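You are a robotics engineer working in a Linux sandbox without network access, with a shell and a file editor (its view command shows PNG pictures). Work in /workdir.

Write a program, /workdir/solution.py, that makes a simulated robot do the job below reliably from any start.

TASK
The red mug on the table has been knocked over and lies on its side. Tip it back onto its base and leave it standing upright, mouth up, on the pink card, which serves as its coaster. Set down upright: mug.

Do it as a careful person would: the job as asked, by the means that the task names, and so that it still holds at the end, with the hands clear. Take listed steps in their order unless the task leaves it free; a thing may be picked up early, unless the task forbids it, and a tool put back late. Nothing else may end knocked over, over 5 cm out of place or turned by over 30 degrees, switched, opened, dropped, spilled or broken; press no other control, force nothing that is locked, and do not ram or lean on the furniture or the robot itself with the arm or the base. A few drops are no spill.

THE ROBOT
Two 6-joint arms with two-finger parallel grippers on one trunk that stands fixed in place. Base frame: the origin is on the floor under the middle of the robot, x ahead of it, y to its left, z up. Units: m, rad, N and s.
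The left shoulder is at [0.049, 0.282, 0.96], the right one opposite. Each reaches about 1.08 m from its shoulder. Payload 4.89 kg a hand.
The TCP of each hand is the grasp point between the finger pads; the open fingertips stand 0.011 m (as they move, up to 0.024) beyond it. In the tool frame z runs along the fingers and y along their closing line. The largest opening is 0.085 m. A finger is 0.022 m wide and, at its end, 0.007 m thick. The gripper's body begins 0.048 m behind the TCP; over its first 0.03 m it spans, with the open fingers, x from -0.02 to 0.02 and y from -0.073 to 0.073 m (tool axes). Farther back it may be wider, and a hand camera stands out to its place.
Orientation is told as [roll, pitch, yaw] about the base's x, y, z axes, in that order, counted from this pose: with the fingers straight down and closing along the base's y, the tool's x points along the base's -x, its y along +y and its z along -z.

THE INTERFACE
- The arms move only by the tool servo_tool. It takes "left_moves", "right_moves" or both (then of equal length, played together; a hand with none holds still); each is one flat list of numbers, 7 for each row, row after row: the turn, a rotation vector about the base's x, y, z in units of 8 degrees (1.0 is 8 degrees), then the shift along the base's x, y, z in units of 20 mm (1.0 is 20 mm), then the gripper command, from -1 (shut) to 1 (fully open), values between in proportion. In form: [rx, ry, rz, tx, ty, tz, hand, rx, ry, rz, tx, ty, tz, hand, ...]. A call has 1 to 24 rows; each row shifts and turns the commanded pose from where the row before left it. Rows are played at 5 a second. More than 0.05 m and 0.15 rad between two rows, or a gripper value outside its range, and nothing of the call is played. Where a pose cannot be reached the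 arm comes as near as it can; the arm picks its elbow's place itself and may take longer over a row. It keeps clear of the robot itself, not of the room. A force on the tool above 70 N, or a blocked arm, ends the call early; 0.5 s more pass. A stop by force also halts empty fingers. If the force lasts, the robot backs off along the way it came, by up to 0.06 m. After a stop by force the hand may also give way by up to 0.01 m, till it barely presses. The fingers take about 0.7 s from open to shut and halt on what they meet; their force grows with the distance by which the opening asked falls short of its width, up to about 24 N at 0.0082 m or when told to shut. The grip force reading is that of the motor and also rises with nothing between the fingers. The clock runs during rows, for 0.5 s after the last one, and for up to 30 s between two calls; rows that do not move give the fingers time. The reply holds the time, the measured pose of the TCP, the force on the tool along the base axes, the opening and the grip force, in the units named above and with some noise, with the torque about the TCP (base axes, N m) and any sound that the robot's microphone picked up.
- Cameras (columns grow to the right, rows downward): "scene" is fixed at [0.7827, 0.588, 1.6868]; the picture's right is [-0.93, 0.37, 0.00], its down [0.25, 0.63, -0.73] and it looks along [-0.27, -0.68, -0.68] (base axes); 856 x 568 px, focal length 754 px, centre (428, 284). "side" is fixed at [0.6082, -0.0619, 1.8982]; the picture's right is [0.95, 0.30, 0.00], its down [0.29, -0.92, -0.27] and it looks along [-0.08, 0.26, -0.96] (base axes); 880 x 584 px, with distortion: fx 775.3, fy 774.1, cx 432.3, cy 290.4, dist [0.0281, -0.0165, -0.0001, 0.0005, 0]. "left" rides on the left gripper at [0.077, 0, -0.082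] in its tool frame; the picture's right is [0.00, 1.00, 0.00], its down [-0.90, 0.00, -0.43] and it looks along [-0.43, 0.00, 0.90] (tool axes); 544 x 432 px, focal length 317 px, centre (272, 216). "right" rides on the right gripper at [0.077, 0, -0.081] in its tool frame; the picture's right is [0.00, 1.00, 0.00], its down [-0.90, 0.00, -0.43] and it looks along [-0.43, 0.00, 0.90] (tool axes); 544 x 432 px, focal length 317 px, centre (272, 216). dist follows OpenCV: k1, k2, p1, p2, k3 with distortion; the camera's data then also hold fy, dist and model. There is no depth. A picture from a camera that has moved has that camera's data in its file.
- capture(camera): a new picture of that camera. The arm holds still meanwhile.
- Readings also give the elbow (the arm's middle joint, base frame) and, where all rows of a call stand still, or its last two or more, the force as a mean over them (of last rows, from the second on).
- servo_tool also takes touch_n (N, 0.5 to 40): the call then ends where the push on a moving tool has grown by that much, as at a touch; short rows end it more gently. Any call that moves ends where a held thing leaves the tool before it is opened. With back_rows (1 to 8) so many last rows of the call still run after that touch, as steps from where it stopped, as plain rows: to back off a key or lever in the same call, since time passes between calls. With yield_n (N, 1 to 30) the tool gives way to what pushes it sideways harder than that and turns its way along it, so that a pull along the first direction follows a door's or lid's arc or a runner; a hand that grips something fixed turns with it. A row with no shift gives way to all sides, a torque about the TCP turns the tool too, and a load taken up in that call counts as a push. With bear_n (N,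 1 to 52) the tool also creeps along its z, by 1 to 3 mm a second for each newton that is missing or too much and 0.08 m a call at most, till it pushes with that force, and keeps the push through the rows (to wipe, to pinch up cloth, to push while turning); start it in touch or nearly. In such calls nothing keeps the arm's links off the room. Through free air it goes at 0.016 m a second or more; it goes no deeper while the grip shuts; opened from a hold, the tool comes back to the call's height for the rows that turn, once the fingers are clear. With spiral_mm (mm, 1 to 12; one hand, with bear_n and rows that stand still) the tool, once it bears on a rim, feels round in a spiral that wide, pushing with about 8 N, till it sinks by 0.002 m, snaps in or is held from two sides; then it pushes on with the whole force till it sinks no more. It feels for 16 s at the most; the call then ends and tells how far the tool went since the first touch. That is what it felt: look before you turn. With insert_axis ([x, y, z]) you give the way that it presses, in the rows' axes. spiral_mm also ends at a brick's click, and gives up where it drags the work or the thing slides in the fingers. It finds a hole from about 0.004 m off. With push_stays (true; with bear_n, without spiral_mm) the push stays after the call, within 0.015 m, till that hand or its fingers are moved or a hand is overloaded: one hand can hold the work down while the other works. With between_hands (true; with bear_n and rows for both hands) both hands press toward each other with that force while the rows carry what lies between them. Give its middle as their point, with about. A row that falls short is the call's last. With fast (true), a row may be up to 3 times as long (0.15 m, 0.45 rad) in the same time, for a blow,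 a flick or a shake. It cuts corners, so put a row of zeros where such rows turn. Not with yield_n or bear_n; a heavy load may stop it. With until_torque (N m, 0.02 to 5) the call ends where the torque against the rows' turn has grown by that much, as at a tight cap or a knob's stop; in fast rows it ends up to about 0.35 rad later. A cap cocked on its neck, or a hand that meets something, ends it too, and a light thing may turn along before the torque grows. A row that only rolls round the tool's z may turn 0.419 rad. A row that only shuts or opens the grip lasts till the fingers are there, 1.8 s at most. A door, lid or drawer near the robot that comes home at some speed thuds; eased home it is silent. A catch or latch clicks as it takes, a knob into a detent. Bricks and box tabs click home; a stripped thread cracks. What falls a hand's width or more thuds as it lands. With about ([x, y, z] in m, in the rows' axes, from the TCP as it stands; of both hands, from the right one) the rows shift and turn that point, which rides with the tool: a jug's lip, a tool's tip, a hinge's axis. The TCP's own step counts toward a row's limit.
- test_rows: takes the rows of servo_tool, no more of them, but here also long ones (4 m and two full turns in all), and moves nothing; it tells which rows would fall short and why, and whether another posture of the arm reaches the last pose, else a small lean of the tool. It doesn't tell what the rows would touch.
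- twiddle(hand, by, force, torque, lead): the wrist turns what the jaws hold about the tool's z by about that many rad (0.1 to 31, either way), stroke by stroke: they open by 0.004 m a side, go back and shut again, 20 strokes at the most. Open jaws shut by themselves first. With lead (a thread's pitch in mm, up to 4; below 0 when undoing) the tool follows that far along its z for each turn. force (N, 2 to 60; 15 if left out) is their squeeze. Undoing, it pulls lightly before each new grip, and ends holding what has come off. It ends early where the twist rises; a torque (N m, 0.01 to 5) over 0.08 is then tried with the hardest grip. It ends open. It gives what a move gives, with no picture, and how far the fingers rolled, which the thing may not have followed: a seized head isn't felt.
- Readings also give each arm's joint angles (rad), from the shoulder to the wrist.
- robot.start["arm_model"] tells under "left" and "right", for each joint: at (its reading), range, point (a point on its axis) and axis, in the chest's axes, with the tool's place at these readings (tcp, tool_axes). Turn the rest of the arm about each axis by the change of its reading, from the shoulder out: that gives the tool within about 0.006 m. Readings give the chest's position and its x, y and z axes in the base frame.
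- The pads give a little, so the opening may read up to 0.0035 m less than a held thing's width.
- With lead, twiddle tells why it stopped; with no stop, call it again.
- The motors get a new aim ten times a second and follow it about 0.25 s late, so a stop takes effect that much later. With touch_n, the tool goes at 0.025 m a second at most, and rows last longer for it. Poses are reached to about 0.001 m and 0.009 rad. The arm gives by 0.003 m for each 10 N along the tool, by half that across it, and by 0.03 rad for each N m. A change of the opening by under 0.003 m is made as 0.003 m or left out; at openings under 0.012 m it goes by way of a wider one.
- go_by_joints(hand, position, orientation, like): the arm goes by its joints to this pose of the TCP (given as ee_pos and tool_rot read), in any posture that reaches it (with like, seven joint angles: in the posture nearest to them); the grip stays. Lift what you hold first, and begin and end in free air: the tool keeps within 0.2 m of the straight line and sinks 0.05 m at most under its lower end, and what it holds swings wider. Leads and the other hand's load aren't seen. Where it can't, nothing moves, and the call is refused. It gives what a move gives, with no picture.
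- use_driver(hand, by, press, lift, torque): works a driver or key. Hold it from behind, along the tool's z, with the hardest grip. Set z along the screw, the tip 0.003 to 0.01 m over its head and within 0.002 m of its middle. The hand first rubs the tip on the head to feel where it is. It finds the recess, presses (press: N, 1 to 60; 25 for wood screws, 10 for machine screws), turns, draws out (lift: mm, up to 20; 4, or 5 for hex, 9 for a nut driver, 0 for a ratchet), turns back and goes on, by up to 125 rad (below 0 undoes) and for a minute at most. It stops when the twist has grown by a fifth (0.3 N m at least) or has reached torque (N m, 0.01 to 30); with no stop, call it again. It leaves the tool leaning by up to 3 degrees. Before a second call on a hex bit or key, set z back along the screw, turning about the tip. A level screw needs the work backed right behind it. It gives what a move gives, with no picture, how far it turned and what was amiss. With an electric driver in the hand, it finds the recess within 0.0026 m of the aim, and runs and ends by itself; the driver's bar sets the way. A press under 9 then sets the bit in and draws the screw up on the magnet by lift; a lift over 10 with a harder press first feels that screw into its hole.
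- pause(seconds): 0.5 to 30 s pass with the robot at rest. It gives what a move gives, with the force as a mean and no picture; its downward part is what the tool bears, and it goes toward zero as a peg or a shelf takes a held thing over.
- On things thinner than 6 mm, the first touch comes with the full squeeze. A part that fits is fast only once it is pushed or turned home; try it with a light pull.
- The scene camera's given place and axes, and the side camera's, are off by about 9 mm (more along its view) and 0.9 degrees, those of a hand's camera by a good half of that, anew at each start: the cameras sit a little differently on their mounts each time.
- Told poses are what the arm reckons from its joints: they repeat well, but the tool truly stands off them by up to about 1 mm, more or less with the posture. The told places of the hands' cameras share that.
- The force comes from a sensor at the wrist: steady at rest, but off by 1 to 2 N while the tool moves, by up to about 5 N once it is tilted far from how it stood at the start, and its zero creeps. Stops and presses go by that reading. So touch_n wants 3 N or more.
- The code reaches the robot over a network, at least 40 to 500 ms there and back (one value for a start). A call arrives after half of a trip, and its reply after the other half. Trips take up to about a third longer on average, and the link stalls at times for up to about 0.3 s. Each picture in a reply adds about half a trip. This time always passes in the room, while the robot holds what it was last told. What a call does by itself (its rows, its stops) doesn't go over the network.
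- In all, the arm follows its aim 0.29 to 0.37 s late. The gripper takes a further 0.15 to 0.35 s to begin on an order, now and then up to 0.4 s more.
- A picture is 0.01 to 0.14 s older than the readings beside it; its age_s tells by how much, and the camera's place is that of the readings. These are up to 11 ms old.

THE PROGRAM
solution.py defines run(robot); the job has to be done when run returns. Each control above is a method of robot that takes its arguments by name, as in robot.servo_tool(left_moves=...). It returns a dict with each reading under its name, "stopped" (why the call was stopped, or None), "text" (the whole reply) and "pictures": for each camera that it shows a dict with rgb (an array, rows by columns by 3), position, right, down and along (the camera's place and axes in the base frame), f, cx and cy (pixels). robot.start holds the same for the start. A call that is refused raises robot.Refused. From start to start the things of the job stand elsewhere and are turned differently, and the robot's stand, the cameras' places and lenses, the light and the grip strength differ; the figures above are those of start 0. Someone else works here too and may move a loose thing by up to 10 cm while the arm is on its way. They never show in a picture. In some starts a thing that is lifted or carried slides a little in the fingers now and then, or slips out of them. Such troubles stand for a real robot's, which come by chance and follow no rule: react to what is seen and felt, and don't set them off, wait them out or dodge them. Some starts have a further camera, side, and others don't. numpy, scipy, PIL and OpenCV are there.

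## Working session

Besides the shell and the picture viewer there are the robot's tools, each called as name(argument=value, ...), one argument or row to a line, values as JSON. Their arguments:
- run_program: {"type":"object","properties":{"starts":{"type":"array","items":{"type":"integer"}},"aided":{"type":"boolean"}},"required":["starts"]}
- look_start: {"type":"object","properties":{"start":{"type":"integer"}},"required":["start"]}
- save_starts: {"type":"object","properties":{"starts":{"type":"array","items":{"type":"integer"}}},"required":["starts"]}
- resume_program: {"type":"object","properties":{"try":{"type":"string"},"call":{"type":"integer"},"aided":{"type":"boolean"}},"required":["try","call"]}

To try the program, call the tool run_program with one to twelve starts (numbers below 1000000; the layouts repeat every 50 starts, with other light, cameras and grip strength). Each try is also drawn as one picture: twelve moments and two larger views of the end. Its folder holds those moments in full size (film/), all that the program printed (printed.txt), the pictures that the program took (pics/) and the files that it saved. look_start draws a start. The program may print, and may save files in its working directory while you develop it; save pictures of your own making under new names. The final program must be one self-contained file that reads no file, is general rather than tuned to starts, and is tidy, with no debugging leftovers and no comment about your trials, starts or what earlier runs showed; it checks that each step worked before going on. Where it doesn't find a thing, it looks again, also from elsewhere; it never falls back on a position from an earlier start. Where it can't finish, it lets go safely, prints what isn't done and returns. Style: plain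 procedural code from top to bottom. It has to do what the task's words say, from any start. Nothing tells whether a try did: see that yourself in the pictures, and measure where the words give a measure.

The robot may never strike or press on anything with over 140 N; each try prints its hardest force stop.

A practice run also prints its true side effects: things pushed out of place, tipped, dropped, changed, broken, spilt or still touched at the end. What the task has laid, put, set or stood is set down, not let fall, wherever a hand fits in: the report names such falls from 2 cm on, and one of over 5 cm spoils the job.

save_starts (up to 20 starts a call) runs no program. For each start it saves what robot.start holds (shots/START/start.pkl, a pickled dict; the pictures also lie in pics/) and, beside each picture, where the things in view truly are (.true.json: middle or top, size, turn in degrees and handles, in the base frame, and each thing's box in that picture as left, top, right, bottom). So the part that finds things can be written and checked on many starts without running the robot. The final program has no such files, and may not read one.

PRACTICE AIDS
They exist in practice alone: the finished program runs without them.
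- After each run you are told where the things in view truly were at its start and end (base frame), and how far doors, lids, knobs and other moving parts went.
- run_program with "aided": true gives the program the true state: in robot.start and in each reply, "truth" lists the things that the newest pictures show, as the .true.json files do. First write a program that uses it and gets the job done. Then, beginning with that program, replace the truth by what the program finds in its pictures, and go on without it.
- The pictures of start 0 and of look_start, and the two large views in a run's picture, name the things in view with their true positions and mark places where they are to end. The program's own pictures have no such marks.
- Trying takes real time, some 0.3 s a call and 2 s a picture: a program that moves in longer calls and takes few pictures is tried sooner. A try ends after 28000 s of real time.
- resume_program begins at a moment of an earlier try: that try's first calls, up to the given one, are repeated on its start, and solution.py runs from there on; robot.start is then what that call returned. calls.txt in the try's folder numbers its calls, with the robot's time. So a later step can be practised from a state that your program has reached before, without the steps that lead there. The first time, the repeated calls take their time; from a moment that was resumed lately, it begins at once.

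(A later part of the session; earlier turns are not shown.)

View /workdir/view/m.png

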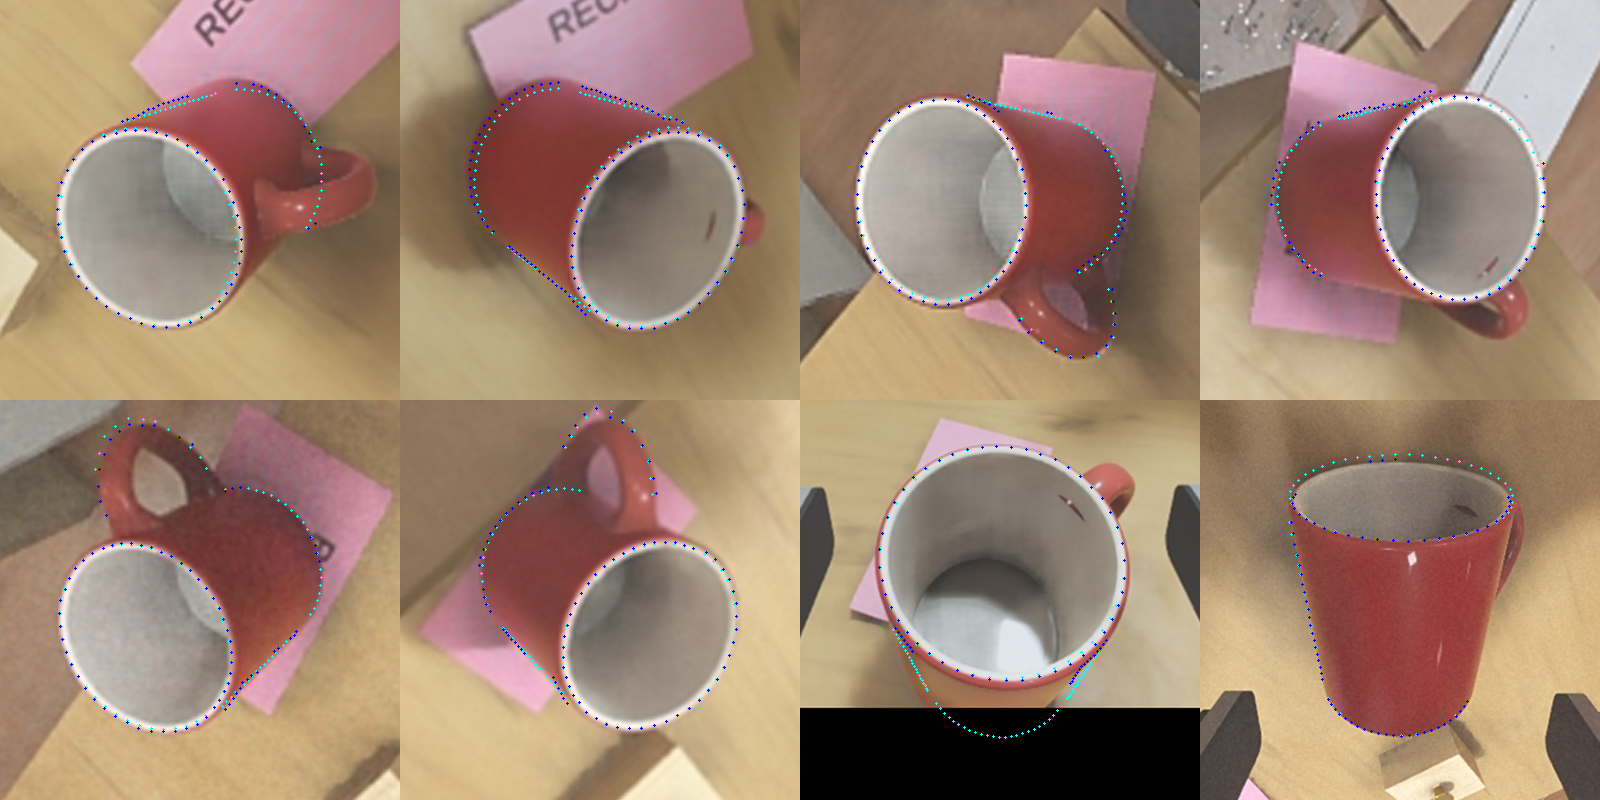

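```bash
cd /workdir && cat build.sh && wc -l src/*.py && cat src/a_head.py src/b_arm.py src/c1_see.py
```

```text
cd /workdir; cat src/a_head.py src/b_arm.py src/c1_see.py src/c2_find.py src/c3_map.py src/d_plan.py src/e_main.py $1 > solution.py
  101 src/a_head.py
  129 src/b_arm.py
  151 src/c1_see.py
  213 src/c2_find.py
   73 src/c3_map.py
  147 src/d_plan.py
   73 src/dev_aided.py
   23 src/dev_gather.py
   47 src/dev_log.py
   35 src/dev_scr.py
  238 src/e_main.py
 1230 total
"""Stand the fallen red mug upright on the pink card.

The hand cameras find the mug, the card and the clutter. One hand takes the mug round its body,
turns it upright low over the table and sets it on the card by touch. The result is then looked
at again, and the same steps are repeated from whatever state the mug is in until it is right.
"""
import itertools

import cv2
import numpy as np
from scipy import ndimage
from scipy.optimize import least_squares
from scipy.spatial.transform import Rotation

HANDS = ("left", "right")
UP = np.array([0.0, 0.0, 1.0])
FINGERS_DOWN = np.diag([-1.0, 1.0, -1.0])
OPEN, HOLD = 1.0, 0.5  # HOLD squeezes the mug with full force but doesn't chase it if it slides

# The mug's frame: origin in the middle of its body, z towards the mouth, x towards the handle.
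MUG_RADIUS, MUG_HEIGHT, MUG_TAPER = 0.0381, 0.095, 0.028
MOUTH_RADIUS, BASE_RADIUS = 0.0375, 0.0332  # of the white inside and of the unglazed base
HANDLE = np.array([[0.043, 0, -0.030], [0.052, 0, -0.026], [0.062, 0, -0.016], [0.070, 0, -0.004], [0.0735, 0, 0.009],
                   [0.071, 0, 0.022], [0.063, 0, 0.032], [0.053, 0, 0.035], [0.043, 0, 0.034]])
HANDLE_DIP = np.radians(27)  # a lying mug rolls until its handle rests on the table
CARD_SIZE = np.array([0.127, 0.076])
CARD_CORNERS = np.array([[1, 1, 0], [-1, 1, 0], [-1, -1, 0], [1, -1, 0]]) * np.r_[CARD_SIZE / 2, 0]


# ---------------------------------------------------------------- geometry

def unit(v):
    return v / np.maximum(np.linalg.norm(v, axis=-1, keepdims=True), 1e-9)


def dot(a, b):
    return np.sum(a * b, axis=-1)


def turn(vector):
    return Rotation.from_rotvec(vector).as_matrix()


def level(angle):
    """Horizontal unit vector(s) at that heading."""
    return np.stack([np.cos(angle), np.sin(angle), np.zeros_like(angle)], -1)


def headings(step, span=360.0):
    return np.radians(np.arange(0.0, span, step))


def frame(axes, origin):
    pose = np.zeros(np.shape(origin)[:-1] + (4, 4))
    pose[..., :3, :3], pose[..., :3, 3], pose[..., 3, 3] = axes, origin, 1.0
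    return pose


def frame_xz(x, z, origin):
    return frame(np.stack([x, np.cross(z, x), z], -1), origin)


def shifted(pose, offset):
    return frame(pose[..., :3, :3], pose[..., :3, 3] + offset)


def placed(pose, points):
    """Points given in the frame(s) of pose, in the base frame."""
    return points @ np.swapaxes(pose[..., :3, :3], -1, -2) + pose[..., None, :3, 3]


def difference(a, b):
    """Turn (rotation vector) and shift that lead from pose(s) a to pose(s) b."""
    spin = Rotation.from_matrix(b[..., :3, :3] @ np.swapaxes(a[..., :3, :3], -1, -2)).as_rotvec()
    return spin, b[..., :3, 3] - a[..., :3, 3]


def lying_pose(centre, heading, side):
    """A mug with its mouth towards heading and its handle to the left (side 1) or right (-1)."""
    axis, left = unit(level(heading) + MUG_TAPER * UP), level(heading + np.pi / 2)
    handle = side * np.cos(HANDLE_DIP) * left - np.sin(HANDLE_DIP) * np.cross(axis, left)
    return frame_xz(handle, axis, centre)


def standing_pose(centre, heading, mouth=1):
    """A mug with its handle towards heading and its mouth up (1) or down (-1)."""
    return frame_xz(level(heading), mouth * UP, centre)


def resting_poses(place, step):
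    """All ways in which the mug can rest at a place on the table, with headings step degrees apart."""
    return [kind(place + height * UP, heading, way)
            for kind, height in ((lying_pose, MUG_RADIUS), (standing_pose, MUG_HEIGHT / 2))
            for heading in headings(step) for way in (1, -1)]


def underside(mug):
    """How far the lowest point of the mug lies below its middle."""
    rise = np.abs(mug[..., 2, 2])
    body = rise * MUG_HEIGHT / 2 + MUG_RADIUS * np.sqrt(np.maximum(1 - rise ** 2, 0))
    return np.maximum(body, 0.005 - (mug[..., 2, :3] @ HANDLE.T).min(-1))


# ---------------------------------------------------------------- the arms

def arm_geometry(start, hand):
    model = start["arm_model"][hand]
    point = np.array(model["point"]) + start["chest position"]
    tcp = np.array(model["tcp"]) + start["chest position"]
    axis = np.array(model["axis"])
    return {"base": point[0], "side": 1.0 if hand == "left" else -1.0,
            "offset": dot(point[5] - point[0], axis[1]),
            "upper": np.linalg.norm(np.cross(point[3] - point[1], axis[1])),
            "fore": np.linalg.norm(np.cross(point[4] - point[3], axis[1])),
            "link": abs(dot(point[6] - point[5], axis[5])),
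            "tool": abs(dot(tcp - point[5], axis[6])),
            "range": np.delete(np.array(model["range"]), 2, axis=0)}


def solve_arm(arm, poses):
    """Elbow-up joint angles for tool poses, the reach to spare, and the places of the wrist's three housings."""
    x, y, z = (poses[..., :3, k] for k in range(3))
    wrist = poses[..., :3, 3] - arm["tool"] * z
    away = wrist - arm["base"]
    pan = np.arctan2(away[..., 1], away[..., 0])
    pan = pan - np.arcsin(np.clip(arm["offset"] / np.hypot(away[..., 0], away[..., 1]), -1, 1))
    out, left = level(pan), level(pan + np.pi / 2)
    link = unit(np.cross(z, left))
    knuckle = wrist - arm["link"] * link
    ahead, above = dot(knuckle - arm["base"], out), knuckle[..., 2] - arm["base"][2]
    upper, fore, span = arm["upper"], arm["fore"], np.hypot(ahead, above)
    bend = np.arccos(np.clip((span ** 2 - upper ** 2 - fore ** 2) / (2 * upper * fore), -1, 1))
    lean = np.arctan2(ahead, above) - np.arctan2(fore * np.sin(bend), upper + fore * np.cos(bend))
    joints = np.stack([-arm["side"] * pan, lean, bend, lean + bend + np.arctan2(link[..., 2], dot(link, out)),
                       np.arccos(np.clip(-arm["side"] * dot(z, left), -1, 1)),
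                       arm["side"] * np.arctan2(-dot(y, link), -dot(x, link))], -1)
    return joints, upper + fore - span, np.stack([wrist, knuckle, knuckle - arm["offset"] * left], -2)


def tool_poses(arm, joints):
    """The inverse of solve_arm, for rows of joint angles."""
    pan, lean, bend, pitch, swing, roll = joints.T[..., None]
    out, left = level(-arm["side"] * pan[:, 0]), level(-arm["side"] * pan[:, 0] + np.pi / 2)
    link = np.cos(pitch - lean - bend) * out + np.sin(pitch - lean - bend) * UP
    z = np.sin(swing) * np.cross(left, link) - arm["side"] * np.cos(swing) * left
    x = -np.cos(roll) * link + arm["side"] * np.sin(roll) * np.cross(z, link)
    knuckle = (arm["base"] + arm["offset"] * left + arm["upper"] * (np.sin(lean) * out + np.cos(lean) * UP)
               + arm["fore"] * (np.sin(lean + bend) * out + np.cos(lean + bend) * UP))
    return frame_xz(x, z, knuckle + arm["link"] * link + arm["tool"] * z)


def posture_margin(arm, poses):
    """Room (m) left to the arm's reach, joint ends, wrist singularity and own body; below 0 it is unusable."""
    joints, spare, housings = solve_arm(arm, poses)
    low, high = (arm["range"] + [0.07, -0.07]).T
    low[4], high[4] = 0.3, 2.5
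    to_ends = 0.1 * np.minimum(joints - low, high - joints).min(-1)
    to_shoulder = np.linalg.norm(housings[..., :2, :2] - arm["base"][:2], axis=-1).min(-1) - 0.2
    to_trunk = np.maximum(housings[..., 0] - 0.25, housings[..., 2] - arm["base"][2] - 0.05).min(-1)
    return np.min([spare - 0.008, to_ends, to_shoulder, to_trunk], axis=0)


def joint_line(arm, start, end, count=30):
    """Tool poses on the straight line in joint space."""
    first, last = solve_arm(arm, np.array([start, end]))[0]
    poses = tool_poses(arm, np.linspace(first, last, count))
    poses[0], poses[-1] = start, end
    return poses


# ---------------------------------------------------------------- moving

def tool_pose(job, hand):
    reading = job["reading"]
    axes = Rotation.from_euler("xyz", reading[hand + "_tool_rot"]).as_matrix() @ FINGERS_DOWN
    return frame(axes, np.array(reading[hand + "_ee_pos"]))


def make_rows(poses, grip, step, angle):
    """Servo rows along the poses that start and stop gently, at most step (m) and angle (rad) long."""
    spins, shifts = difference(poses[:-1], poses[1:])
    effort = np.maximum(np.linalg.norm(shifts, axis=1) / step, np.linalg.norm(spins, axis=1) / angle)
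    marks = np.r_[0, np.cumsum(effort + 1e-6)]
    rows = []
    calls = int(marks[-1] / 20) + 1
    count = int(marks[-1] / calls + 1) + (2 if marks[-1] > 1 else 0)
    speed = np.minimum(np.minimum(np.arange(count), np.arange(count)[::-1]) + 1, 3)
    progress = np.r_[0, np.cumsum(speed)] / speed.sum()
    for call in range(calls):
        where = np.interp((call + progress) / calls * marks[-1], marks, np.arange(len(poses)))
        index = np.minimum(where.astype(int), len(poses) - 2)
        part = (where - index)[:, None]
        aims = frame(turn(spins[index] * part) @ poses[index, :3, :3], poses[index, :3, 3] + shifts[index] * part)
        spin, shift = difference(aims[:-1], aims[1:])
        rows.append(np.c_[spin / np.radians(8), shift / 0.02, np.full(count, grip)].ravel().tolist())
    return rows


def follow(job, hand, poses, grip, step=0.035, angle=0.12, **options):
    """Lead the tool from where it is through the poses. True if it got there without being stopped."""
    poses = np.array([tool_pose(job, hand), *poses])
    for rows in make_rows(poses, grip, step, angle):
        try:
            job["reading"] = job["robot"].servo_tool(**{hand + "_moves": rows}, **options)
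        except job["robot"].Refused as refusal:
            print(f"A move was refused: {refusal}")
            return False
        if job["reading"]["stopped"]:
            return False
    spin, shift = difference(tool_pose(job, hand), poses[-1])
    return np.linalg.norm(shift) < 0.008 and np.linalg.norm(spin) < 0.05


def set_grip(job, hand, grip):
    """Open or shut the fingers, wait for them and return the opening."""
    job["reading"] = job["robot"].servo_tool(**{hand + "_moves": [0, 0, 0, 0, 0, 0, grip] * 3})
    return job["reading"][hand + "_gripper_width"]


def holds_mug(job, hand):
    width, force = job["reading"][hand + "_gripper_width"], job["reading"][hand + "_grasp_force"]
    return 2 * MUG_RADIUS - 0.008 < width < 2 * MUG_RADIUS + 0.006 and force > 5


def viewing_pose(job, hand, eye, target):
    """The tool pose that puts the hand's camera at eye with the target in the open part of its picture."""
    along = unit(target - eye)
    right = unit(np.array([0.0, 1.0, 0.0]) - along[1] * along)
    along = turn(-0.1 * right) @ along
    return frame_xz(right, along, eye) @ np.linalg.inv(job["mounts"][hand])


# ---------------------------------------------------------------- pictures

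def camera_pose(picture):
    along = unit(np.array(picture["along"]))
    right = unit(picture["right"] - dot(picture["right"], along) * along)
    return frame_xz(right, along, np.array(picture["position"]))


def make_view(picture, correction=np.eye(4)):
    """A picture with its camera and the colour measures in which each thing stands out."""
    rgb = np.asarray(picture["rgb"], np.float32)
    if picture.get("dist") is not None and len(picture["dist"]) == 5:
        fx, fy = picture["f"], picture.get("fy", picture["f"])
        matrix = np.array([[fx, 0, picture["cx"]], [0, fy, picture["cy"]], [0, 0, 1]])
        rgb = cv2.undistort(rgb, matrix, np.array(picture["dist"], float))
    red, green, blue = np.moveaxis(cv2.GaussianBlur(rgb, (0, 0), 0.8) + 1.0, -1, 0)
    return {"pose": camera_pose(picture) @ correction, "f": picture["f"],
            "centre": np.array([picture["cx"], picture["cy"]]) - 0.5, "hidden": np.zeros(red.shape, np.uint8),
            "red": red - green, "pink": blue - green, "pale": blue - red, "dark": -green,
            "tint": np.dstack([np.log(red / green), np.log(blue / green), np.log(green)])}


def project(view, points):
    """Pixels and depths of points."""
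    local = (points - view["pose"][:3, 3]) @ view["pose"][:3, :3]
    return view["centre"] + view["f"] * local[..., :2] / np.maximum(local[..., 2:], 1e-3), local[..., 2]


def sight_line(view, pixels):
    local = (pixels - view["centre"]) / view["f"]
    return unit(np.concatenate([local, np.ones_like(local[..., :1])], -1) @ view["pose"][:3, :3].T)


def seen_by(view, pose):
    """The place of the view's camera in the frame of pose."""
    return (np.linalg.inv(pose) @ view["pose"])[:3, 3]


def sample(image, pixels, outside=np.nan):
    return ndimage.map_coordinates(image, [pixels[..., 1], pixels[..., 0]], order=1, cval=outside, output=np.float32)


def in_sight(view, pixels):
    return sample(view["hidden"], pixels, 1.0) < 0.01


def find_edges(view, pose, curve, reach):
    """Search across a model curve for its edge: model points, pixel normals, edge pixels, and which were in sight.

    A curve is (points, a point on its inner side, colour measure, 1 if that is higher inside or else -1)."""
    points, inner, measure, sign = curve
    pixels, depth = project(view, placed(pose, points))
    normals = unit(np.gradient(pixels, axis=0)[:, ::-1] * [1, -1])
    normals *= np.sign(dot(normals, pixels - project(view, placed(pose, inner[None]))[0]))[:, None]
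    width = max(reach * view["f"] / max(np.median(depth), 0.03), 2.0)
    offsets = np.linspace(-width - 1, width + 1, 2 * int(2 * width) + 5)
    profiles = sign * sample(view[measure], pixels[:, None] + offsets[:, None] * normals[:, None])
    fall = np.nan_to_num(profiles[:, :-4] - profiles[:, 4:])
    peak = np.clip(np.argmax(fall * (1 - 0.4 * (offsets[2:-2] / width) ** 2), axis=1), 1, fall.shape[1] - 2)
    before, top, after = (fall[np.arange(len(peak)), peak + k] for k in (-1, 0, 1))
    fraction = np.clip((after - before) / np.maximum(4 * top - 2 * before - 2 * after, 1e-3), -1, 1)
    edges = pixels + (offsets[peak + 2] + fraction * (offsets[1] - offsets[0]))[:, None] * normals
    seen = in_sight(view, pixels) & (depth > 0.02)
    good = seen & in_sight(view, edges) & (top > 6)
    return points[good], normals[good], edges[good], seen


def fit_outline(views, outline, pose_of, spread, reaches):
    """Fit a thing's outline to the edges in one or two views. pose_of maps offsets of about that spread to its pose.

    The sight lines of two views may pass each other a little. Returns the pose and the share of the outline in
    sight that lies on an edge."""
    slack = 0.003 * unit(np.cross(UP, views[0]["pose"][:3, 3] - views[-1]["pose"][:3, 3]))

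    def seen_from(k, values):
        return shifted(pose_of(values[:-1] * spread), (-1) ** k * values[-1] * slack)

    values = np.zeros(len(spread) + 1)
    for reach in reaches:
        found = []
        for k, view in enumerate(views):
            pose = seen_from(k, values)
            parts = [find_edges(view, pose, curve, reach) for curve in outline(seen_by(view, pose))]
            if parts:
                found.append([k] + [np.concatenate(column) for column in zip(*parts)])
        if sum(len(points) for _, points, *_ in found) < 12:
            return pose, 0.0

        def errors(trial):
            return np.concatenate([dot(project(views[k], placed(seen_from(k, trial), points))[0] - edges, normals)
                                   for k, points, normals, edges, _ in found] + [trial])

        loss = "soft_l1" if reach > 0.005 else "cauchy"
        result = least_squares(errors, values, loss=loss, x_scale="jac", max_nfev=12)
        values = result.x
    on_edge = np.exp(-0.5 * (result.fun[:-len(values)] / 1.2) ** 2).sum()
    return pose_of(values[:-1] * spread), on_edge / sum(seen.sum() for *_, seen in found)


def nudged(pose, offsets):
    """The pose shifted and turned along its own axes by six offsets."""
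    return pose @ frame(turn(offsets[3:]), offsets[:3])


# ---------------------------------------------------------------- the hand cameras

# A finger in the tool frame, with y counted from its pad: its edges (from, to, points), and a hull round it.
FINGER_EDGES = (([0.009, 0.0015, 0.011], [0.009, 0.0055, 0.011], 10),
                ([0.005, 0.0, 0.011], [-0.005, 0.0, 0.011], 10),
                ([-0.011, 0.0, 0.003], [-0.011, 0.0, -0.02], 16))
FINGER_HULL = np.array([[x * side, y, z] for side in (-1, 1)
                        for x, y, z in ((0.012, -0.001, 0.012), (0.012, 0.009, 0.012), (0.012, 0.017, -0.002),
                                        (0.012, -0.001, -0.04), (0.02, 0.04, -0.035))])


def finger_outline(half):
    """Edges of the finger pads as the hand's own camera sees them, in the tool frame."""
    curves = []
    for side in (1, -1):
        inner = np.array([0.004, side * (half + 0.004), -0.005])
        for edge in FINGER_EDGES:
            curves.append(((np.linspace(*edge) + [0, half, 0]) * [1, side, 1], inner, "dark", 1))
    return curves


def calibrate(job, hand, pictures):
    """The correction of a hand camera's given pose that puts its open fingers where its pictures show them."""
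    view = make_view(pictures[0])
    view["pose"] = job["mounts"][hand]
    view["dark"] = np.mean([make_view(picture)["dark"] for picture in pictures], axis=0)
    curves = finger_outline(job["reading"][hand + "_gripper_width"] / 2)
    fits = []
    for across, down in itertools.product((0.0, -0.005, 0.005), repeat=2):
        guess = shifted(np.eye(4), view["pose"][:3, :2] @ [across, down])
        fits.append(fit_outline([view], lambda eye: curves, lambda v: nudged(guess, v),
                                [0.003] * 3 + [0.002] * 3, (0.005, 0.003, 0.0015)))
    pose, share = max(fits, key=lambda fit: fit[1])
    return np.linalg.inv(pose @ view["pose"]) @ view["pose"], share


def hand_view(job, hand, picture):
    """A view from a hand camera, corrected, with the part that its fingers cover marked as hidden."""
    view = make_view(picture, job["corrections"][hand])
    own = dict(view, pose=job["mounts"][hand] @ job["corrections"][hand])
    finger = FINGER_HULL + [0, job["reading"][hand + "_gripper_width"] / 2, 0]
    for side in (1, -1):
        hull = cv2.convexHull(np.round(project(own, finger * [1, side, 1])[0]).astype(np.int32))
        cv2.fillConvexPoly(view["hidden"], hull, 1)
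    return view
```

```bash
cd /workdir && cat src/c2_find.py src/c3_map.py
```

```text
# ---------------------------------------------------------------- finding the mug and the card

CELL = 0.002


def arc(radius, height, first=0.0, last=2 * np.pi, count=24):
    return radius * level(np.linspace(first, last, count)) + height * UP


def wall(height):
    return MUG_RADIUS + MUG_TAPER * height


def bearings(eye):
    """The heading of an eye in the mug's frame, and how far round the wall it sees to either side."""
    return np.arctan2(eye[1], eye[0]), np.arccos(min(wall(eye[2]) / max(np.hypot(*eye[:2]), 1e-6), 1.0))


def rounded_edge(eye, end, first, last):
    """The silhouette of the rounded edge at the mug's mouth (end 1) or base (-1), between two headings."""
    top, rounding, out = end * MUG_HEIGHT / 2, 0.002 if end > 0 else 0.004, arc(1.0, 0.0, first, last)
    core = (wall(top) - rounding) * out + (top - end * rounding) * UP
    across = unit(dot(eye - core, out)[:, None] * UP - (eye - core)[:, 2:] * out)
    return core + rounding * across * np.sign(dot(across, out + end * UP))[:, None]


def end_outline(eye, end):
    """The edges at one end of the mug that show from an eye in its frame."""
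    cap, top = MOUTH_RADIUS if end > 0 else BASE_RADIUS, end * MUG_HEIGHT / 2
    (facing, half), slope = bearings(eye), end * unit(eye - top * UP)[2]
    if slope > 0.1:
        curves = [(arc(cap, top, facing - 1.3, facing + 1.3), top * UP, "red", -1),
                  (arc(cap, top, facing + 1.45, facing + 2 * np.pi - 1.45), top * UP, "pale", 1)]
        return curves if end > 0 and slope > 0.3 else curves[:1]
    if half < 0.47:
        return []
    return [(rounded_edge(eye, end, facing - 0.85 * half, facing + 0.85 * half), -top * UP, "red", 1)]


def mug_outline(eye):
    """The edges of the mug that show from an eye in its frame: its ends, its sides and the back of its handle."""
    curves = end_outline(eye, 1) + end_outline(eye, -1)
    facing, half = bearings(eye)
    for angle in (facing - half, facing + half):
        if half > 0.5 and np.cos(angle) < 0.5:
            heights = np.linspace(-0.038, 0.04, 20)[:, None]
            curves.append((wall(heights) * level(angle) + heights * UP, np.zeros(3), "red", 1))
    core = (HANDLE[1:] + HANDLE[:-1]) / 2
    core = np.insert(HANDLE, np.arange(1, len(HANDLE)), core, axis=0)
    across = unit(np.cross(np.gradient(core, axis=0), eye - core))
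    rim = core + 0.005 * across * np.sign(dot(across, core - HANDLE[[0, -1]].mean(0)))[:, None]
    free = np.abs(np.cross(unit((eye - rim) * [1, 1, 0]), rim * [1, 1, 0])[:, 2]) > MUG_RADIUS + 0.008
    if free.sum() > 5:
        curves.append((rim[free], HANDLE[[0, -1]].mean(0), "red", 1))
    return curves


def card_outline(eye):
    return [(np.linspace(CARD_CORNERS[k - 1], CARD_CORNERS[k], 24)[2:-2], np.zeros(3), "pink", 1) for k in range(4)]


def is_red(view):
    return (view["tint"][..., 0] > 0.55) & (view["red"] > 25)


def is_pink(view):
    reddish, bluish, light = np.moveaxis(view["tint"], -1, 0)
    return (reddish > 0.04) & (reddish < 0.5) & (bluish > 0.02) & (reddish + bluish > 0.1) & (light > 4)


def on_plane(eye, points, height):
    """Where the sight lines from the eye through the points meet a level plane."""
    return eye + (points - eye) * (height - eye[2]) / np.minimum(points[..., 2:] - eye[2], -1e-3)


def from_above(view, image, centre, cells, cell=CELL):
    """An image of the view laid onto the level square round centre; 0 where the view shows nothing."""
    across = cell * (np.arange(2 * cells + 1) - cells)
    pixels, depth = project(view, centre + np.dstack(np.meshgrid(across, across, 0.0)))
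    return sample(image, pixels, 0.0) * (in_sight(view, pixels) & (depth > 0.02))


def to_cells(points, cells, cell=CELL):
    return np.round(points[..., :2] / cell + cells).astype(np.int32)


def sightings(views, is_colour):
    """Patches of a colour that are not thin: eye, sight line and solid angle of each."""
    found = []
    for view in views:
        mask = cv2.morphologyEx(is_colour(view).astype(np.uint8), cv2.MORPH_OPEN, np.ones((5, 5), np.uint8))
        _, _, stats, middles = cv2.connectedComponentsWithStats(mask)
        for area, middle in zip(stats[1:, cv2.CC_STAT_AREA], middles[1:]):
            line = sight_line(view, middle)
            if area > 120 and line[2] < -0.2:
                found.append((view["pose"][:3, 3], line, area * dot(line, view["pose"][:3, 2]) ** 3 / view["f"] ** 2))
    return found


def rough_place(found, thing, table):
    """Where most sightings of the right size agree on the mug or the card, and how well; (None, 0) if nowhere."""
    if not found:
        return None, 0.0
    eyes, lines, angles = (np.array(column) for column in zip(*found))
    height = table + MUG_RADIUS if thing == "mug" else table
    places = np.array([on_plane(eye, eye + line, height) for eye, line in zip(eyes, lines)])
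    areas = angles * dot(places - eyes, places - eyes)
    ratio = np.log(areas / 0.006 if thing == "mug" else areas / -lines[:, 2] / CARD_SIZE.prod())
    fitting = np.exp(-0.5 * (ratio / np.where(ratio > 0, 0.5, 1.0)) ** 2)
    fitting *= (places[:, 0] > 0.2) & (np.linalg.norm(places[:, :2], axis=1) < 1.25)
    support = fitting * np.exp(-0.5 * (np.linalg.norm(places[:, None] - places, axis=-1) / 0.035) ** 2)
    best = support[np.argmax(support.sum(1) * (fitting > 0))]
    return (best @ places / best.sum(), best.sum()) if best.sum() > 0.15 else (None, 0.0)


def rough_table(reds, pinks):
    """The height of the table at which the sightings agree best."""
    heights = np.arange(0.55, 1.1, 0.005)
    return heights[np.argmax([rough_place(reds, "mug", z)[1] + rough_place(pinks, "card", z)[1] for z in heights])]


def matches(evidence, poses, stencil):
    """Slide each pose's stencils over the views' evidence to where they collect the most of it; best first."""
    scored = []
    for pose in poses:
        scores = sum(cv2.matchTemplate(image, stencil(pose, k), cv2.TM_CCORR) for k, image in enumerate(evidence))
        _, top, _, where = cv2.minMaxLoc(scores)
        scored.append((top, shifted(pose, np.r_[CELL * (np.array(where) - len(scores) // 2), 0])))
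    return sorted(scored, key=lambda entry: -entry[0])


def mug_hull(margin=0.0):
    return np.vstack([arc(wall(end) + margin, end + np.sign(end) * margin) for end in (-0.0455, 0.046)])


def mug_stencil(eye, mug, height, cells=55):
    """Where an eye sees the mug's glaze (1) and its open or unglazed end (below 0) against a level plane."""
    def flat(points):
        return to_cells(on_plane(eye, placed(mug, points), height) - mug[:3, 3], cells)

    stencil = np.zeros((2 * cells + 1, 2 * cells + 1), np.float32)
    cv2.polylines(stencil, [flat(HANDLE)], False, 1, 4)
    cv2.fillConvexPoly(stencil, cv2.convexHull(flat(mug_hull(-0.001))), 1)
    for end, radius in ((1, MOUTH_RADIUS), (-1, BASE_RADIUS)):
        if end * dot(eye - mug[:3, 3], mug[:3, 2]) > MUG_HEIGHT / 2:
            cv2.fillConvexPoly(stencil, flat(arc(radius - 0.001, end * MUG_HEIGHT / 2)), 0)
    return stencil


def redder_than_table(view, near):
    """An image that is 1 where the view is much redder than the table round that place, and -1 where it is not."""
    around = project(view, near + np.vstack([arc(radius, 0.0) for radius in (0.07, 0.1, 0.13)]))[0]
    around = np.round(around[in_sight(view, around)]).astype(int)
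    usual = np.median(view["tint"][around[:, 1], around[:, 0], 0]) if len(around) else 0.0
    return np.clip((view["tint"][..., 0] - usual - 0.3) / 0.1, -1, 1)


def refine(views, outline, guess):
    """Edge fit of a thing at rest, which may shift and turn on the table."""
    return fit_outline(views, outline, lambda v: frame(turn(v[3] * UP) @ guess[:3, :3], guess[:3, 3] + v[:3]),
                       [0.01, 0.01, 0.01, 0.1], (0.015, 0.008, 0.004, 0.002))


def fit_mug(views, near, table):
    """The pose of the mug about there, lying or standing either way, and the share of its outline that fits."""
    place, middle = np.r_[near[:2], table], np.r_[near[:2], table + 0.043]
    evidence = [from_above(view, redder_than_table(view, place), middle, 80) for view in views]
    scored = matches(evidence, resting_poses(place, 10.0),
                     lambda pose, k: mug_stencil(views[k]["pose"][:3, 3], pose, middle[2]))
    guesses = []
    for score, pose in scored:
        if score > 0.8 * scored[0][0] and all(dot(pose[:3, 2], other[:3, 2]) < 0.7 for _, other in guesses):
            guesses.append((score, pose))
    fits = [(*refine(views, mug_outline, pose), score / scored[0][0]) for score, pose in guesses[:4]]
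    return max(fits, key=lambda fit: fit[1] + fit[2])[:2] if fits else (None, 0.0)


def fit_card(views, near, table):
    """The pose of the card about there, and the share of its outline that fits."""
    centre = np.r_[near[:2], table]

    def stencil(pose, _):
        return cv2.fillConvexPoly(np.zeros((81, 81), np.float32), to_cells(placed(pose, CARD_CORNERS) - centre, 40), 1)

    evidence = [from_above(view, 2.0 * is_pink(view) - 1.0, centre, 100) for view in views]
    poses = [frame(turn(heading * UP), centre) for heading in headings(6.0, 180.0)]
    return refine(views, card_outline, matches(evidence, poses, stencil)[0][1])


def fit_held_mug(view, expected):
    """The held mug's pose in the tool frame, from the end that faces the camera; None if it isn't near expected."""
    end = np.sign(dot(view["pose"][:3, 3] - expected[:3, 3], expected[:3, 2]))
    top = end * MUG_HEIGHT / 2
    pivot = expected[:3, 3] + top * expected[:3, 2]

    def pose_of(v):
        return frame(turn(v[3:]) @ expected[:3, :3], pivot + v[:3] + turn(v[3:]) @ (expected[:3, 3] - pivot))

    def outline(eye):
        first = bearings(eye)[0] + 1.0
        far_side = (rounded_edge(eye, end, first, first + 2 * np.pi - 2.0), top * UP, "red", 1)
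        return end_outline(eye, end) + ([far_side] if end < 0 else [])

    spread = [0.005, 0.001, 0.005, 0.01, 0.05, 0.01]  # between the pads it can only slide and swing
    pose, share = fit_outline([view], outline, pose_of, spread, (0.012, 0.008, 0.004, 0.002))
    # A rim tilted the other way has the same outline, but shows its red lip on the far side.
    facing = bearings(seen_by(view, pose))[0]
    lips = [placed(pose, arc(wall(top), top, angle - 1.2, angle + 1.2)) for angle in (facing, facing + np.pi)]
    tints = [sample(view["tint"][..., 0], project(view, lip)[0]) for lip in lips]
    near, far = (np.ma.median(np.ma.masked_invalid(tint)) for tint in tints)
    return None if share < 0.35 or far - near > 0.3 else pose


# ---------------------------------------------------------------- the map of the table

MAP_CENTRE, MAP_CELLS, MAP_CELL = np.array([0.7, 0.0, 0.0]), 70, 0.01
MAP_REACHES = (0.0, 0.01, 0.04, 0.07)  # of a fingertip, the mug, the gripper's body and the wrist


def disc(radius):
    return cv2.getStructuringElement(cv2.MORPH_ELLIPSE, (2 * round(radius / MAP_CELL) + 1,) * 2)


def map_index(points):
    cells = np.clip(to_cells(points - MAP_CENTRE, MAP_CELLS, MAP_CELL), 0, 2 * MAP_CELLS)
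    return cells[..., 1], cells[..., 0]


def ground(job, points, reach):
    """The height of the table or of its clutter that each point has to clear, for one of MAP_REACHES."""
    return job["table"] + job["heights"][(reach, *map_index(points))]


def cover(view, points):
    """The view with the convex thing spanned by the points marked as hidden."""
    pixels, depth = project(view, points)
    hidden = view["hidden"].copy()
    if depth.min() > 0.02:
        cv2.fillConvexPoly(hidden, cv2.convexHull(np.round(pixels).astype(np.int32)), 1)
    return dict(view, hidden=hidden)


def without_mug(view, mug, margin):
    handle = [HANDLE + step for step in (0.007 + margin) * np.r_[np.eye(3), -np.eye(3)]]
    return cover(cover(view, placed(mug, mug_hull(margin))), placed(mug, np.vstack(handle)))


def relief(pair, table, cells=340, cell=0.0025):
    """The heights over the table, per map cell, from two views of one camera that stand side by side along y."""
    heights = np.full((2 * MAP_CELLS + 1,) * 2, np.nan, np.float32)
    pair = sorted(pair, key=lambda view: view["pose"][1, 3])
    eye, base, centre = pair[0]["pose"][:3, 3], pair[1]["pose"][:3, 3] - pair[0]["pose"][:3, 3], MAP_CENTRE + table * UP
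    details = [view["tint"][..., 2] - cv2.GaussianBlur(view["tint"][..., 2], (0, 0), 4) for view in pair]
    laid = [from_above(view, np.clip(128 + 400 * detail, 1, 255), centre, cells, cell).T.astype(np.uint8)
            for view, detail in zip(pair, details)]
    matcher = cv2.StereoSGBM_create(minDisparity=-20, numDisparities=48, blockSize=7, P1=400, P2=3000,
                                    preFilterCap=31, uniquenessRatio=10, speckleWindowSize=100, speckleRange=1,
                                    mode=cv2.STEREO_SGBM_MODE_HH)
    shift = matcher.compute(*laid) / 16
    valid = (shift > -4) & (cv2.erode(np.minimum(*laid), np.ones((7, 7))) > 0)
    if valid.sum() < 5000 or base[1] < 0.03 or np.hypot(base[0], base[2]) > 0.1 * base[1]:
        return heights
    shift, spots = shift[valid], np.c_[np.argwhere(valid) - cells, np.ones(valid.sum())]
    for tolerance in (1.5, 1.0, 0.6, 0.4):  # level the table's top
        flat = np.abs(shift) < tolerance
        shift -= spots @ np.linalg.lstsq(spots[flat], shift[flat], rcond=None)[0]
    height = (eye[2] - table) * shift / (base[1] / cell + shift)
    np.fmax.at(heights, map_index(on_plane(eye, centre + spots * [cell, cell, 0], table + height[:, None])), height)
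    return heights


def map_table(job, pairs, mug, card):
    """Note how far each place lies within the table's edges, and how high its clutter reaches."""
    maps = [relief([without_mug(view, mug, 0.014) for view in pair], job["table"]) for pair in pairs]
    heights = np.nan_to_num(np.fmin.reduce(maps), nan=-1.0)
    for points in (placed(mug, mug_hull(0.012)), placed(card, 0.8 * CARD_CORNERS)):
        cv2.fillConvexPoly(heights, cv2.convexHull(to_cells(points - MAP_CENTRE, MAP_CELLS, MAP_CELL)), 0.0)
    labels, _ = ndimage.label(cv2.morphologyEx(heights, cv2.MORPH_OPEN, disc(0.02)) > -0.015)
    top = np.argwhere(labels == 1 + np.argmax(np.bincount(labels.ravel(), minlength=2)[1:]))[:, ::-1]
    top = cv2.convexHull(np.vstack([top, to_cells(mug[:3, 3] - MAP_CENTRE, MAP_CELLS, MAP_CELL)]).astype(np.int32))
    top = cv2.fillConvexPoly(np.zeros(heights.shape, np.uint8), top, 1)
    job["inside"] = MAP_CELL * ndimage.distance_transform_edt(top)
    labels, _ = ndimage.label(ndimage.binary_opening((heights > 0.015) & (job["inside"] > 0)))
    job["clutter"] = heights * ((labels > 0) & (np.bincount(labels.ravel())[labels] > 8))
```

```bash
cd /workdir && cat src/d_plan.py
```

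```text
# ---------------------------------------------------------------- planning

# The open hand as balls in the tool frame: x, y, z, radius.
HAND_BALLS = np.array([[x, y, 0.013, 0.0] for x in (-0.011, 0.011) for y in (-0.05, 0.05)]
                      + [[0, y, -0.06, 0.022] for y in (-0.055, 0.055)]
                      + [[0, 0, -0.09, 0.042], [0, 0, -0.14, 0.045], [0, 0, -0.19, 0.045], [0.086, 0, -0.1, 0.032]])
HOUSING_RADIUS = 0.07
MUG_POINTS = np.vstack([HANDLE[::2]] + [arc(MUG_RADIUS, end * MUG_HEIGHT, count=9)[1:] for end in (-0.5, 0.0, 0.5)])
CARRY_HEIGHT = 0.018  # of the mug's underside, so that it falls no farther if it slips
APPROACH = 0.08  # the straight stretch on which the open hand comes to the mug and leaves it
# Grips that keep the palm clear: slant of the fingers (degrees), how far the TCP lies along and beyond the mug's axis.
GRIP_SHAPES = ((0, 0.004, 0.002), (10, 0.004, 0.002), (15, 0.004, 0.002), (20, 0.004, 0.0), (25, 0.006, -0.003),
               (40, 0.028, 0.0), (60, 0.024, 0.002))


def clearance(job, hand, poses):
    """Least room (m) between the table with its clutter and the hand or wrist, beyond a safety gap."""
    balls, housings = placed(poses, HAND_BALLS[:, :3]), solve_arm(job["arms"][hand], poses)[2]
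    gaps = np.where(HAND_BALLS[:, 3] > 0, HAND_BALLS[:, 3] + 0.01, 0.003)
    fingers = balls[..., 2] - gaps - ground(job, balls, np.digitize(HAND_BALLS[:, 3], [0.01, 0.04]))
    return np.minimum(fingers.min(-1), (housings[..., 2] - HOUSING_RADIUS - 0.015 - ground(job, housings, 3)).min(-1))


def way_out(pose, distance):
    """The pose that far up and back, reached without any shift along the fingers' closing line."""
    closing, fingers = pose[..., :3, 1], pose[..., :3, 2]
    return shifted(pose, distance * unit(UP - closing[..., 2:] * closing - 0.3 * fingers))


def working_margin(job, hand, poses):
    """The room where the hand takes or leaves the mug, and on its way out; below 0 the pose is unusable."""
    there, outside = (posture_margin(job["arms"][hand], way_out(poses, distance)) for distance in (0.0, APPROACH))
    return np.min([there, outside, 3 * clearance(job, hand, poses)], axis=0)


def all_grips():
    """Ways to take the mug across its body, clear of the handle: tool poses in the mug's frame, and what each costs.

    The hand leans towards one end of the mug, which its camera then sees. Grips at the middle hold best."""
    poses, costs = [], []
    for (slant, along, depth), around, end in itertools.product(GRIP_SHAPES, (129, -129, 140, -140, 180), (1, -1)):
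        out, cos, sin = level(np.radians(around)), np.cos(np.radians(slant)), np.sin(np.radians(slant))
        fingers = -cos * out - sin * end * UP
        poses.append(frame_xz(cos * end * UP - sin * out, fingers, along * end * UP + depth * fingers))
        costs.append(30 * along + 0.02 * min(abs(slant - 16), 15) + 0.2 * (abs(around) != 129))
    return np.array(poses), np.array(costs)


def open_places(job, spacing, room):
    """Places on the table at least room from its edges, with no clutter near."""
    steps = np.arange(-MAP_CELLS, MAP_CELLS, spacing) * MAP_CELL
    places = MAP_CENTRE + np.stack(np.meshgrid(steps, steps, job["table"]), -1).reshape(-1, 3)
    return places[(job["inside"][map_index(places)] >= room) & (ground(job, places, 3) <= job["table"])]


def carry_path(job, hand, mug, goal, grip):
    """Poses that take the held mug to above its goal, low over the table, and their cost; (None, inf) if out of reach.

    The mug is turned on its way to a place well within the table's edges, and from there only shifted."""
    arm, start, end = job["arms"][hand], mug[:3, 3] * [1, 1, 0], goal[:3, 3] * [1, 1, 0]
    places = open_places(job, 4, 0.1) * [1, 1, 0]
    lengths = np.linalg.norm(places - start, axis=1) + np.linalg.norm(places - end, axis=1)
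    places = np.vstack([end, places[np.argsort(lengths)[:40]]])
    staged = frame(goal[:3, :3], places + goal[2, 3] * UP)
    first, last = solve_arm(arm, mug @ grip)[0], solve_arm(arm, staged @ grip)[0]
    t, rest = np.linspace(0, 1, 25)[:, None], np.linspace(0, 1, 11)[1:, None]
    shares = np.array([np.c_[np.repeat(t ** lead, 5, axis=1), 1 - (1 - t) ** lead] for lead in (1, 2, 0.6)])[:, None]
    joints = first + shares * (last - first)[:, None]
    turning = tool_poses(arm, joints.reshape(-1, 6)).reshape(3, len(places), len(t), 4, 4) @ np.linalg.inv(grip)
    turning[:, :, 0], turning[..., :3, 3] = mug, start + t * (places - start)[:, None]
    shifting = frame(goal[:3, :3], places[:, None] + rest * (end - places)[:, None])
    paths = np.concatenate([np.concatenate([part, shifting], axis=1) for part in turning])
    paths[..., 2, 3] = job["table"] + underside(paths)

    points = placed(paths, MUG_POINTS)
    needed = np.maximum((ground(job, points, 1) - points[..., 2]).max(-1), -clearance(job, hand, paths @ grip))
    lift = CARRY_HEIGHT + ndimage.maximum_filter1d(np.maximum(needed, 0), 3)
    paths[..., 2, 3] += lift
    tilt = np.hypot(paths[..., 0, 2], paths[..., 1, 2])
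    near_edge = tilt * np.maximum(0.12 - job["inside"][map_index(paths[..., :3, 3])], 0)
    length = np.linalg.norm(np.diff(paths[..., :3, 3], axis=1), axis=-1).sum(1)
    margin = posture_margin(arm, paths @ grip).min(1)
    costs = 2 * length + 30 * (lift.max(1) - CARRY_HEIGHT) + 20 * near_edge.max(1) - 10 * np.minimum(margin, 0.015)
    costs[margin < 0] = np.inf
    return (paths[np.argmin(costs)], costs.min()) if margin.max() >= 0 else (None, np.inf)


def plan_move(job, mug, goals, goal_costs, held=None):
    """The best hand, grip, goal and path by which the mug can be taken to one of the goals; None if there is none.

    held is the hand and grip that hold the mug already, if any."""
    if not len(goals):
        return None
    grips, grip_costs = (held[1][None], [0.0]) if held else all_grips()
    options = []
    for hand in held[:1] if held else HANDS:
        at_mug = np.ones(1) if held else working_margin(job, hand, mug @ grips)
        for k in np.flatnonzero(at_mug > 0):
            at_goal = working_margin(job, hand, goals @ grips[k])
            joints = solve_arm(job["arms"][hand], np.concatenate([[mug], goals]) @ grips[k])[0]
            misses = sum(hand == other and np.allclose(grip, grips[k]) for other, grip in job["misses"])
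            costs = (goal_costs + grip_costs[k] + 0.3 * misses + 0.1 * np.abs(joints[1:] - joints[0]).max(1)
                     - 20 * min(at_mug[k], 0.012) - 15 * np.minimum(at_goal, 0.03))
            options += [(costs[g], hand, k, g) for g in np.flatnonzero(at_goal > 0)]
    best, lowest = None, np.inf
    for rank, (cost, hand, k, g) in enumerate(sorted(options)[:150]):
        if best and rank >= 25:
            break
        path, more = carry_path(job, hand, mug, goals[g], grips[k])
        if cost + more < lowest:
            best, lowest = {"hand": hand, "grip": grips[k], "goal": goals[g], "path": path}, cost + more
    return best


def card_goals(job, card):
    """The mug standing in the middle of the card with its handle any way round, dearer where that is cramped."""
    centre = np.r_[card[:2, 3], card[2, 3] + MUG_HEIGHT / 2]
    goals = np.array([standing_pose(centre, heading) for heading in headings(10.0)])
    handles = placed(goals, HANDLE)
    return goals, 2.0 * (ground(job, handles, 1) > handles[..., 2] - 0.005).any(1)


def halfway_goals(job, mug, card):
    """Ways to stand or lay the mug on open table from which one more grip takes it to the card."""
    places = open_places(job, 7, 0.12)
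    places = places[np.linalg.norm(places - card[:3, 3], axis=1) > 0.12]
    places = places[np.argsort(np.linalg.norm(places - (mug[:3, 3] + card[:3, 3]) / 2, axis=1))[:6]]
    goals = np.array([pose for place in places for pose in resting_poses(place, 30.0) if pose[2, 2] > -0.5])
    costs = np.full(len(goals), np.inf)
    for hand, (grip, cost) in itertools.product(HANDS, zip(*all_grips())):
        if len(goals) and working_margin(job, hand, card_goals(job, card)[0] @ grip).max() > 0.005:
            costs = np.where(working_margin(job, hand, goals @ grip) > 0.01, np.minimum(costs, cost), costs)
    goals, costs = goals[costs < np.inf], costs[costs < np.inf]
    return goals, costs + [0.3 * (goal[2, 2] < 0.5) for goal in goals]


def make_plan(job, mug, card):
    """A move to the card, or else halfway; close to clutter only if there is no other way. None if there is none."""
    for gap in (0.01, 0.0):
        job["heights"] = np.array([cv2.dilate(job["clutter"], disc(reach + gap)) for reach in MAP_REACHES])
        direct = plan_move(job, mug, *card_goals(job, card))
        plan = direct or plan_move(job, mug, *halfway_goals(job, mug, card))
        if plan:
            return dict(plan, to_card=bool(direct))
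    return None
```

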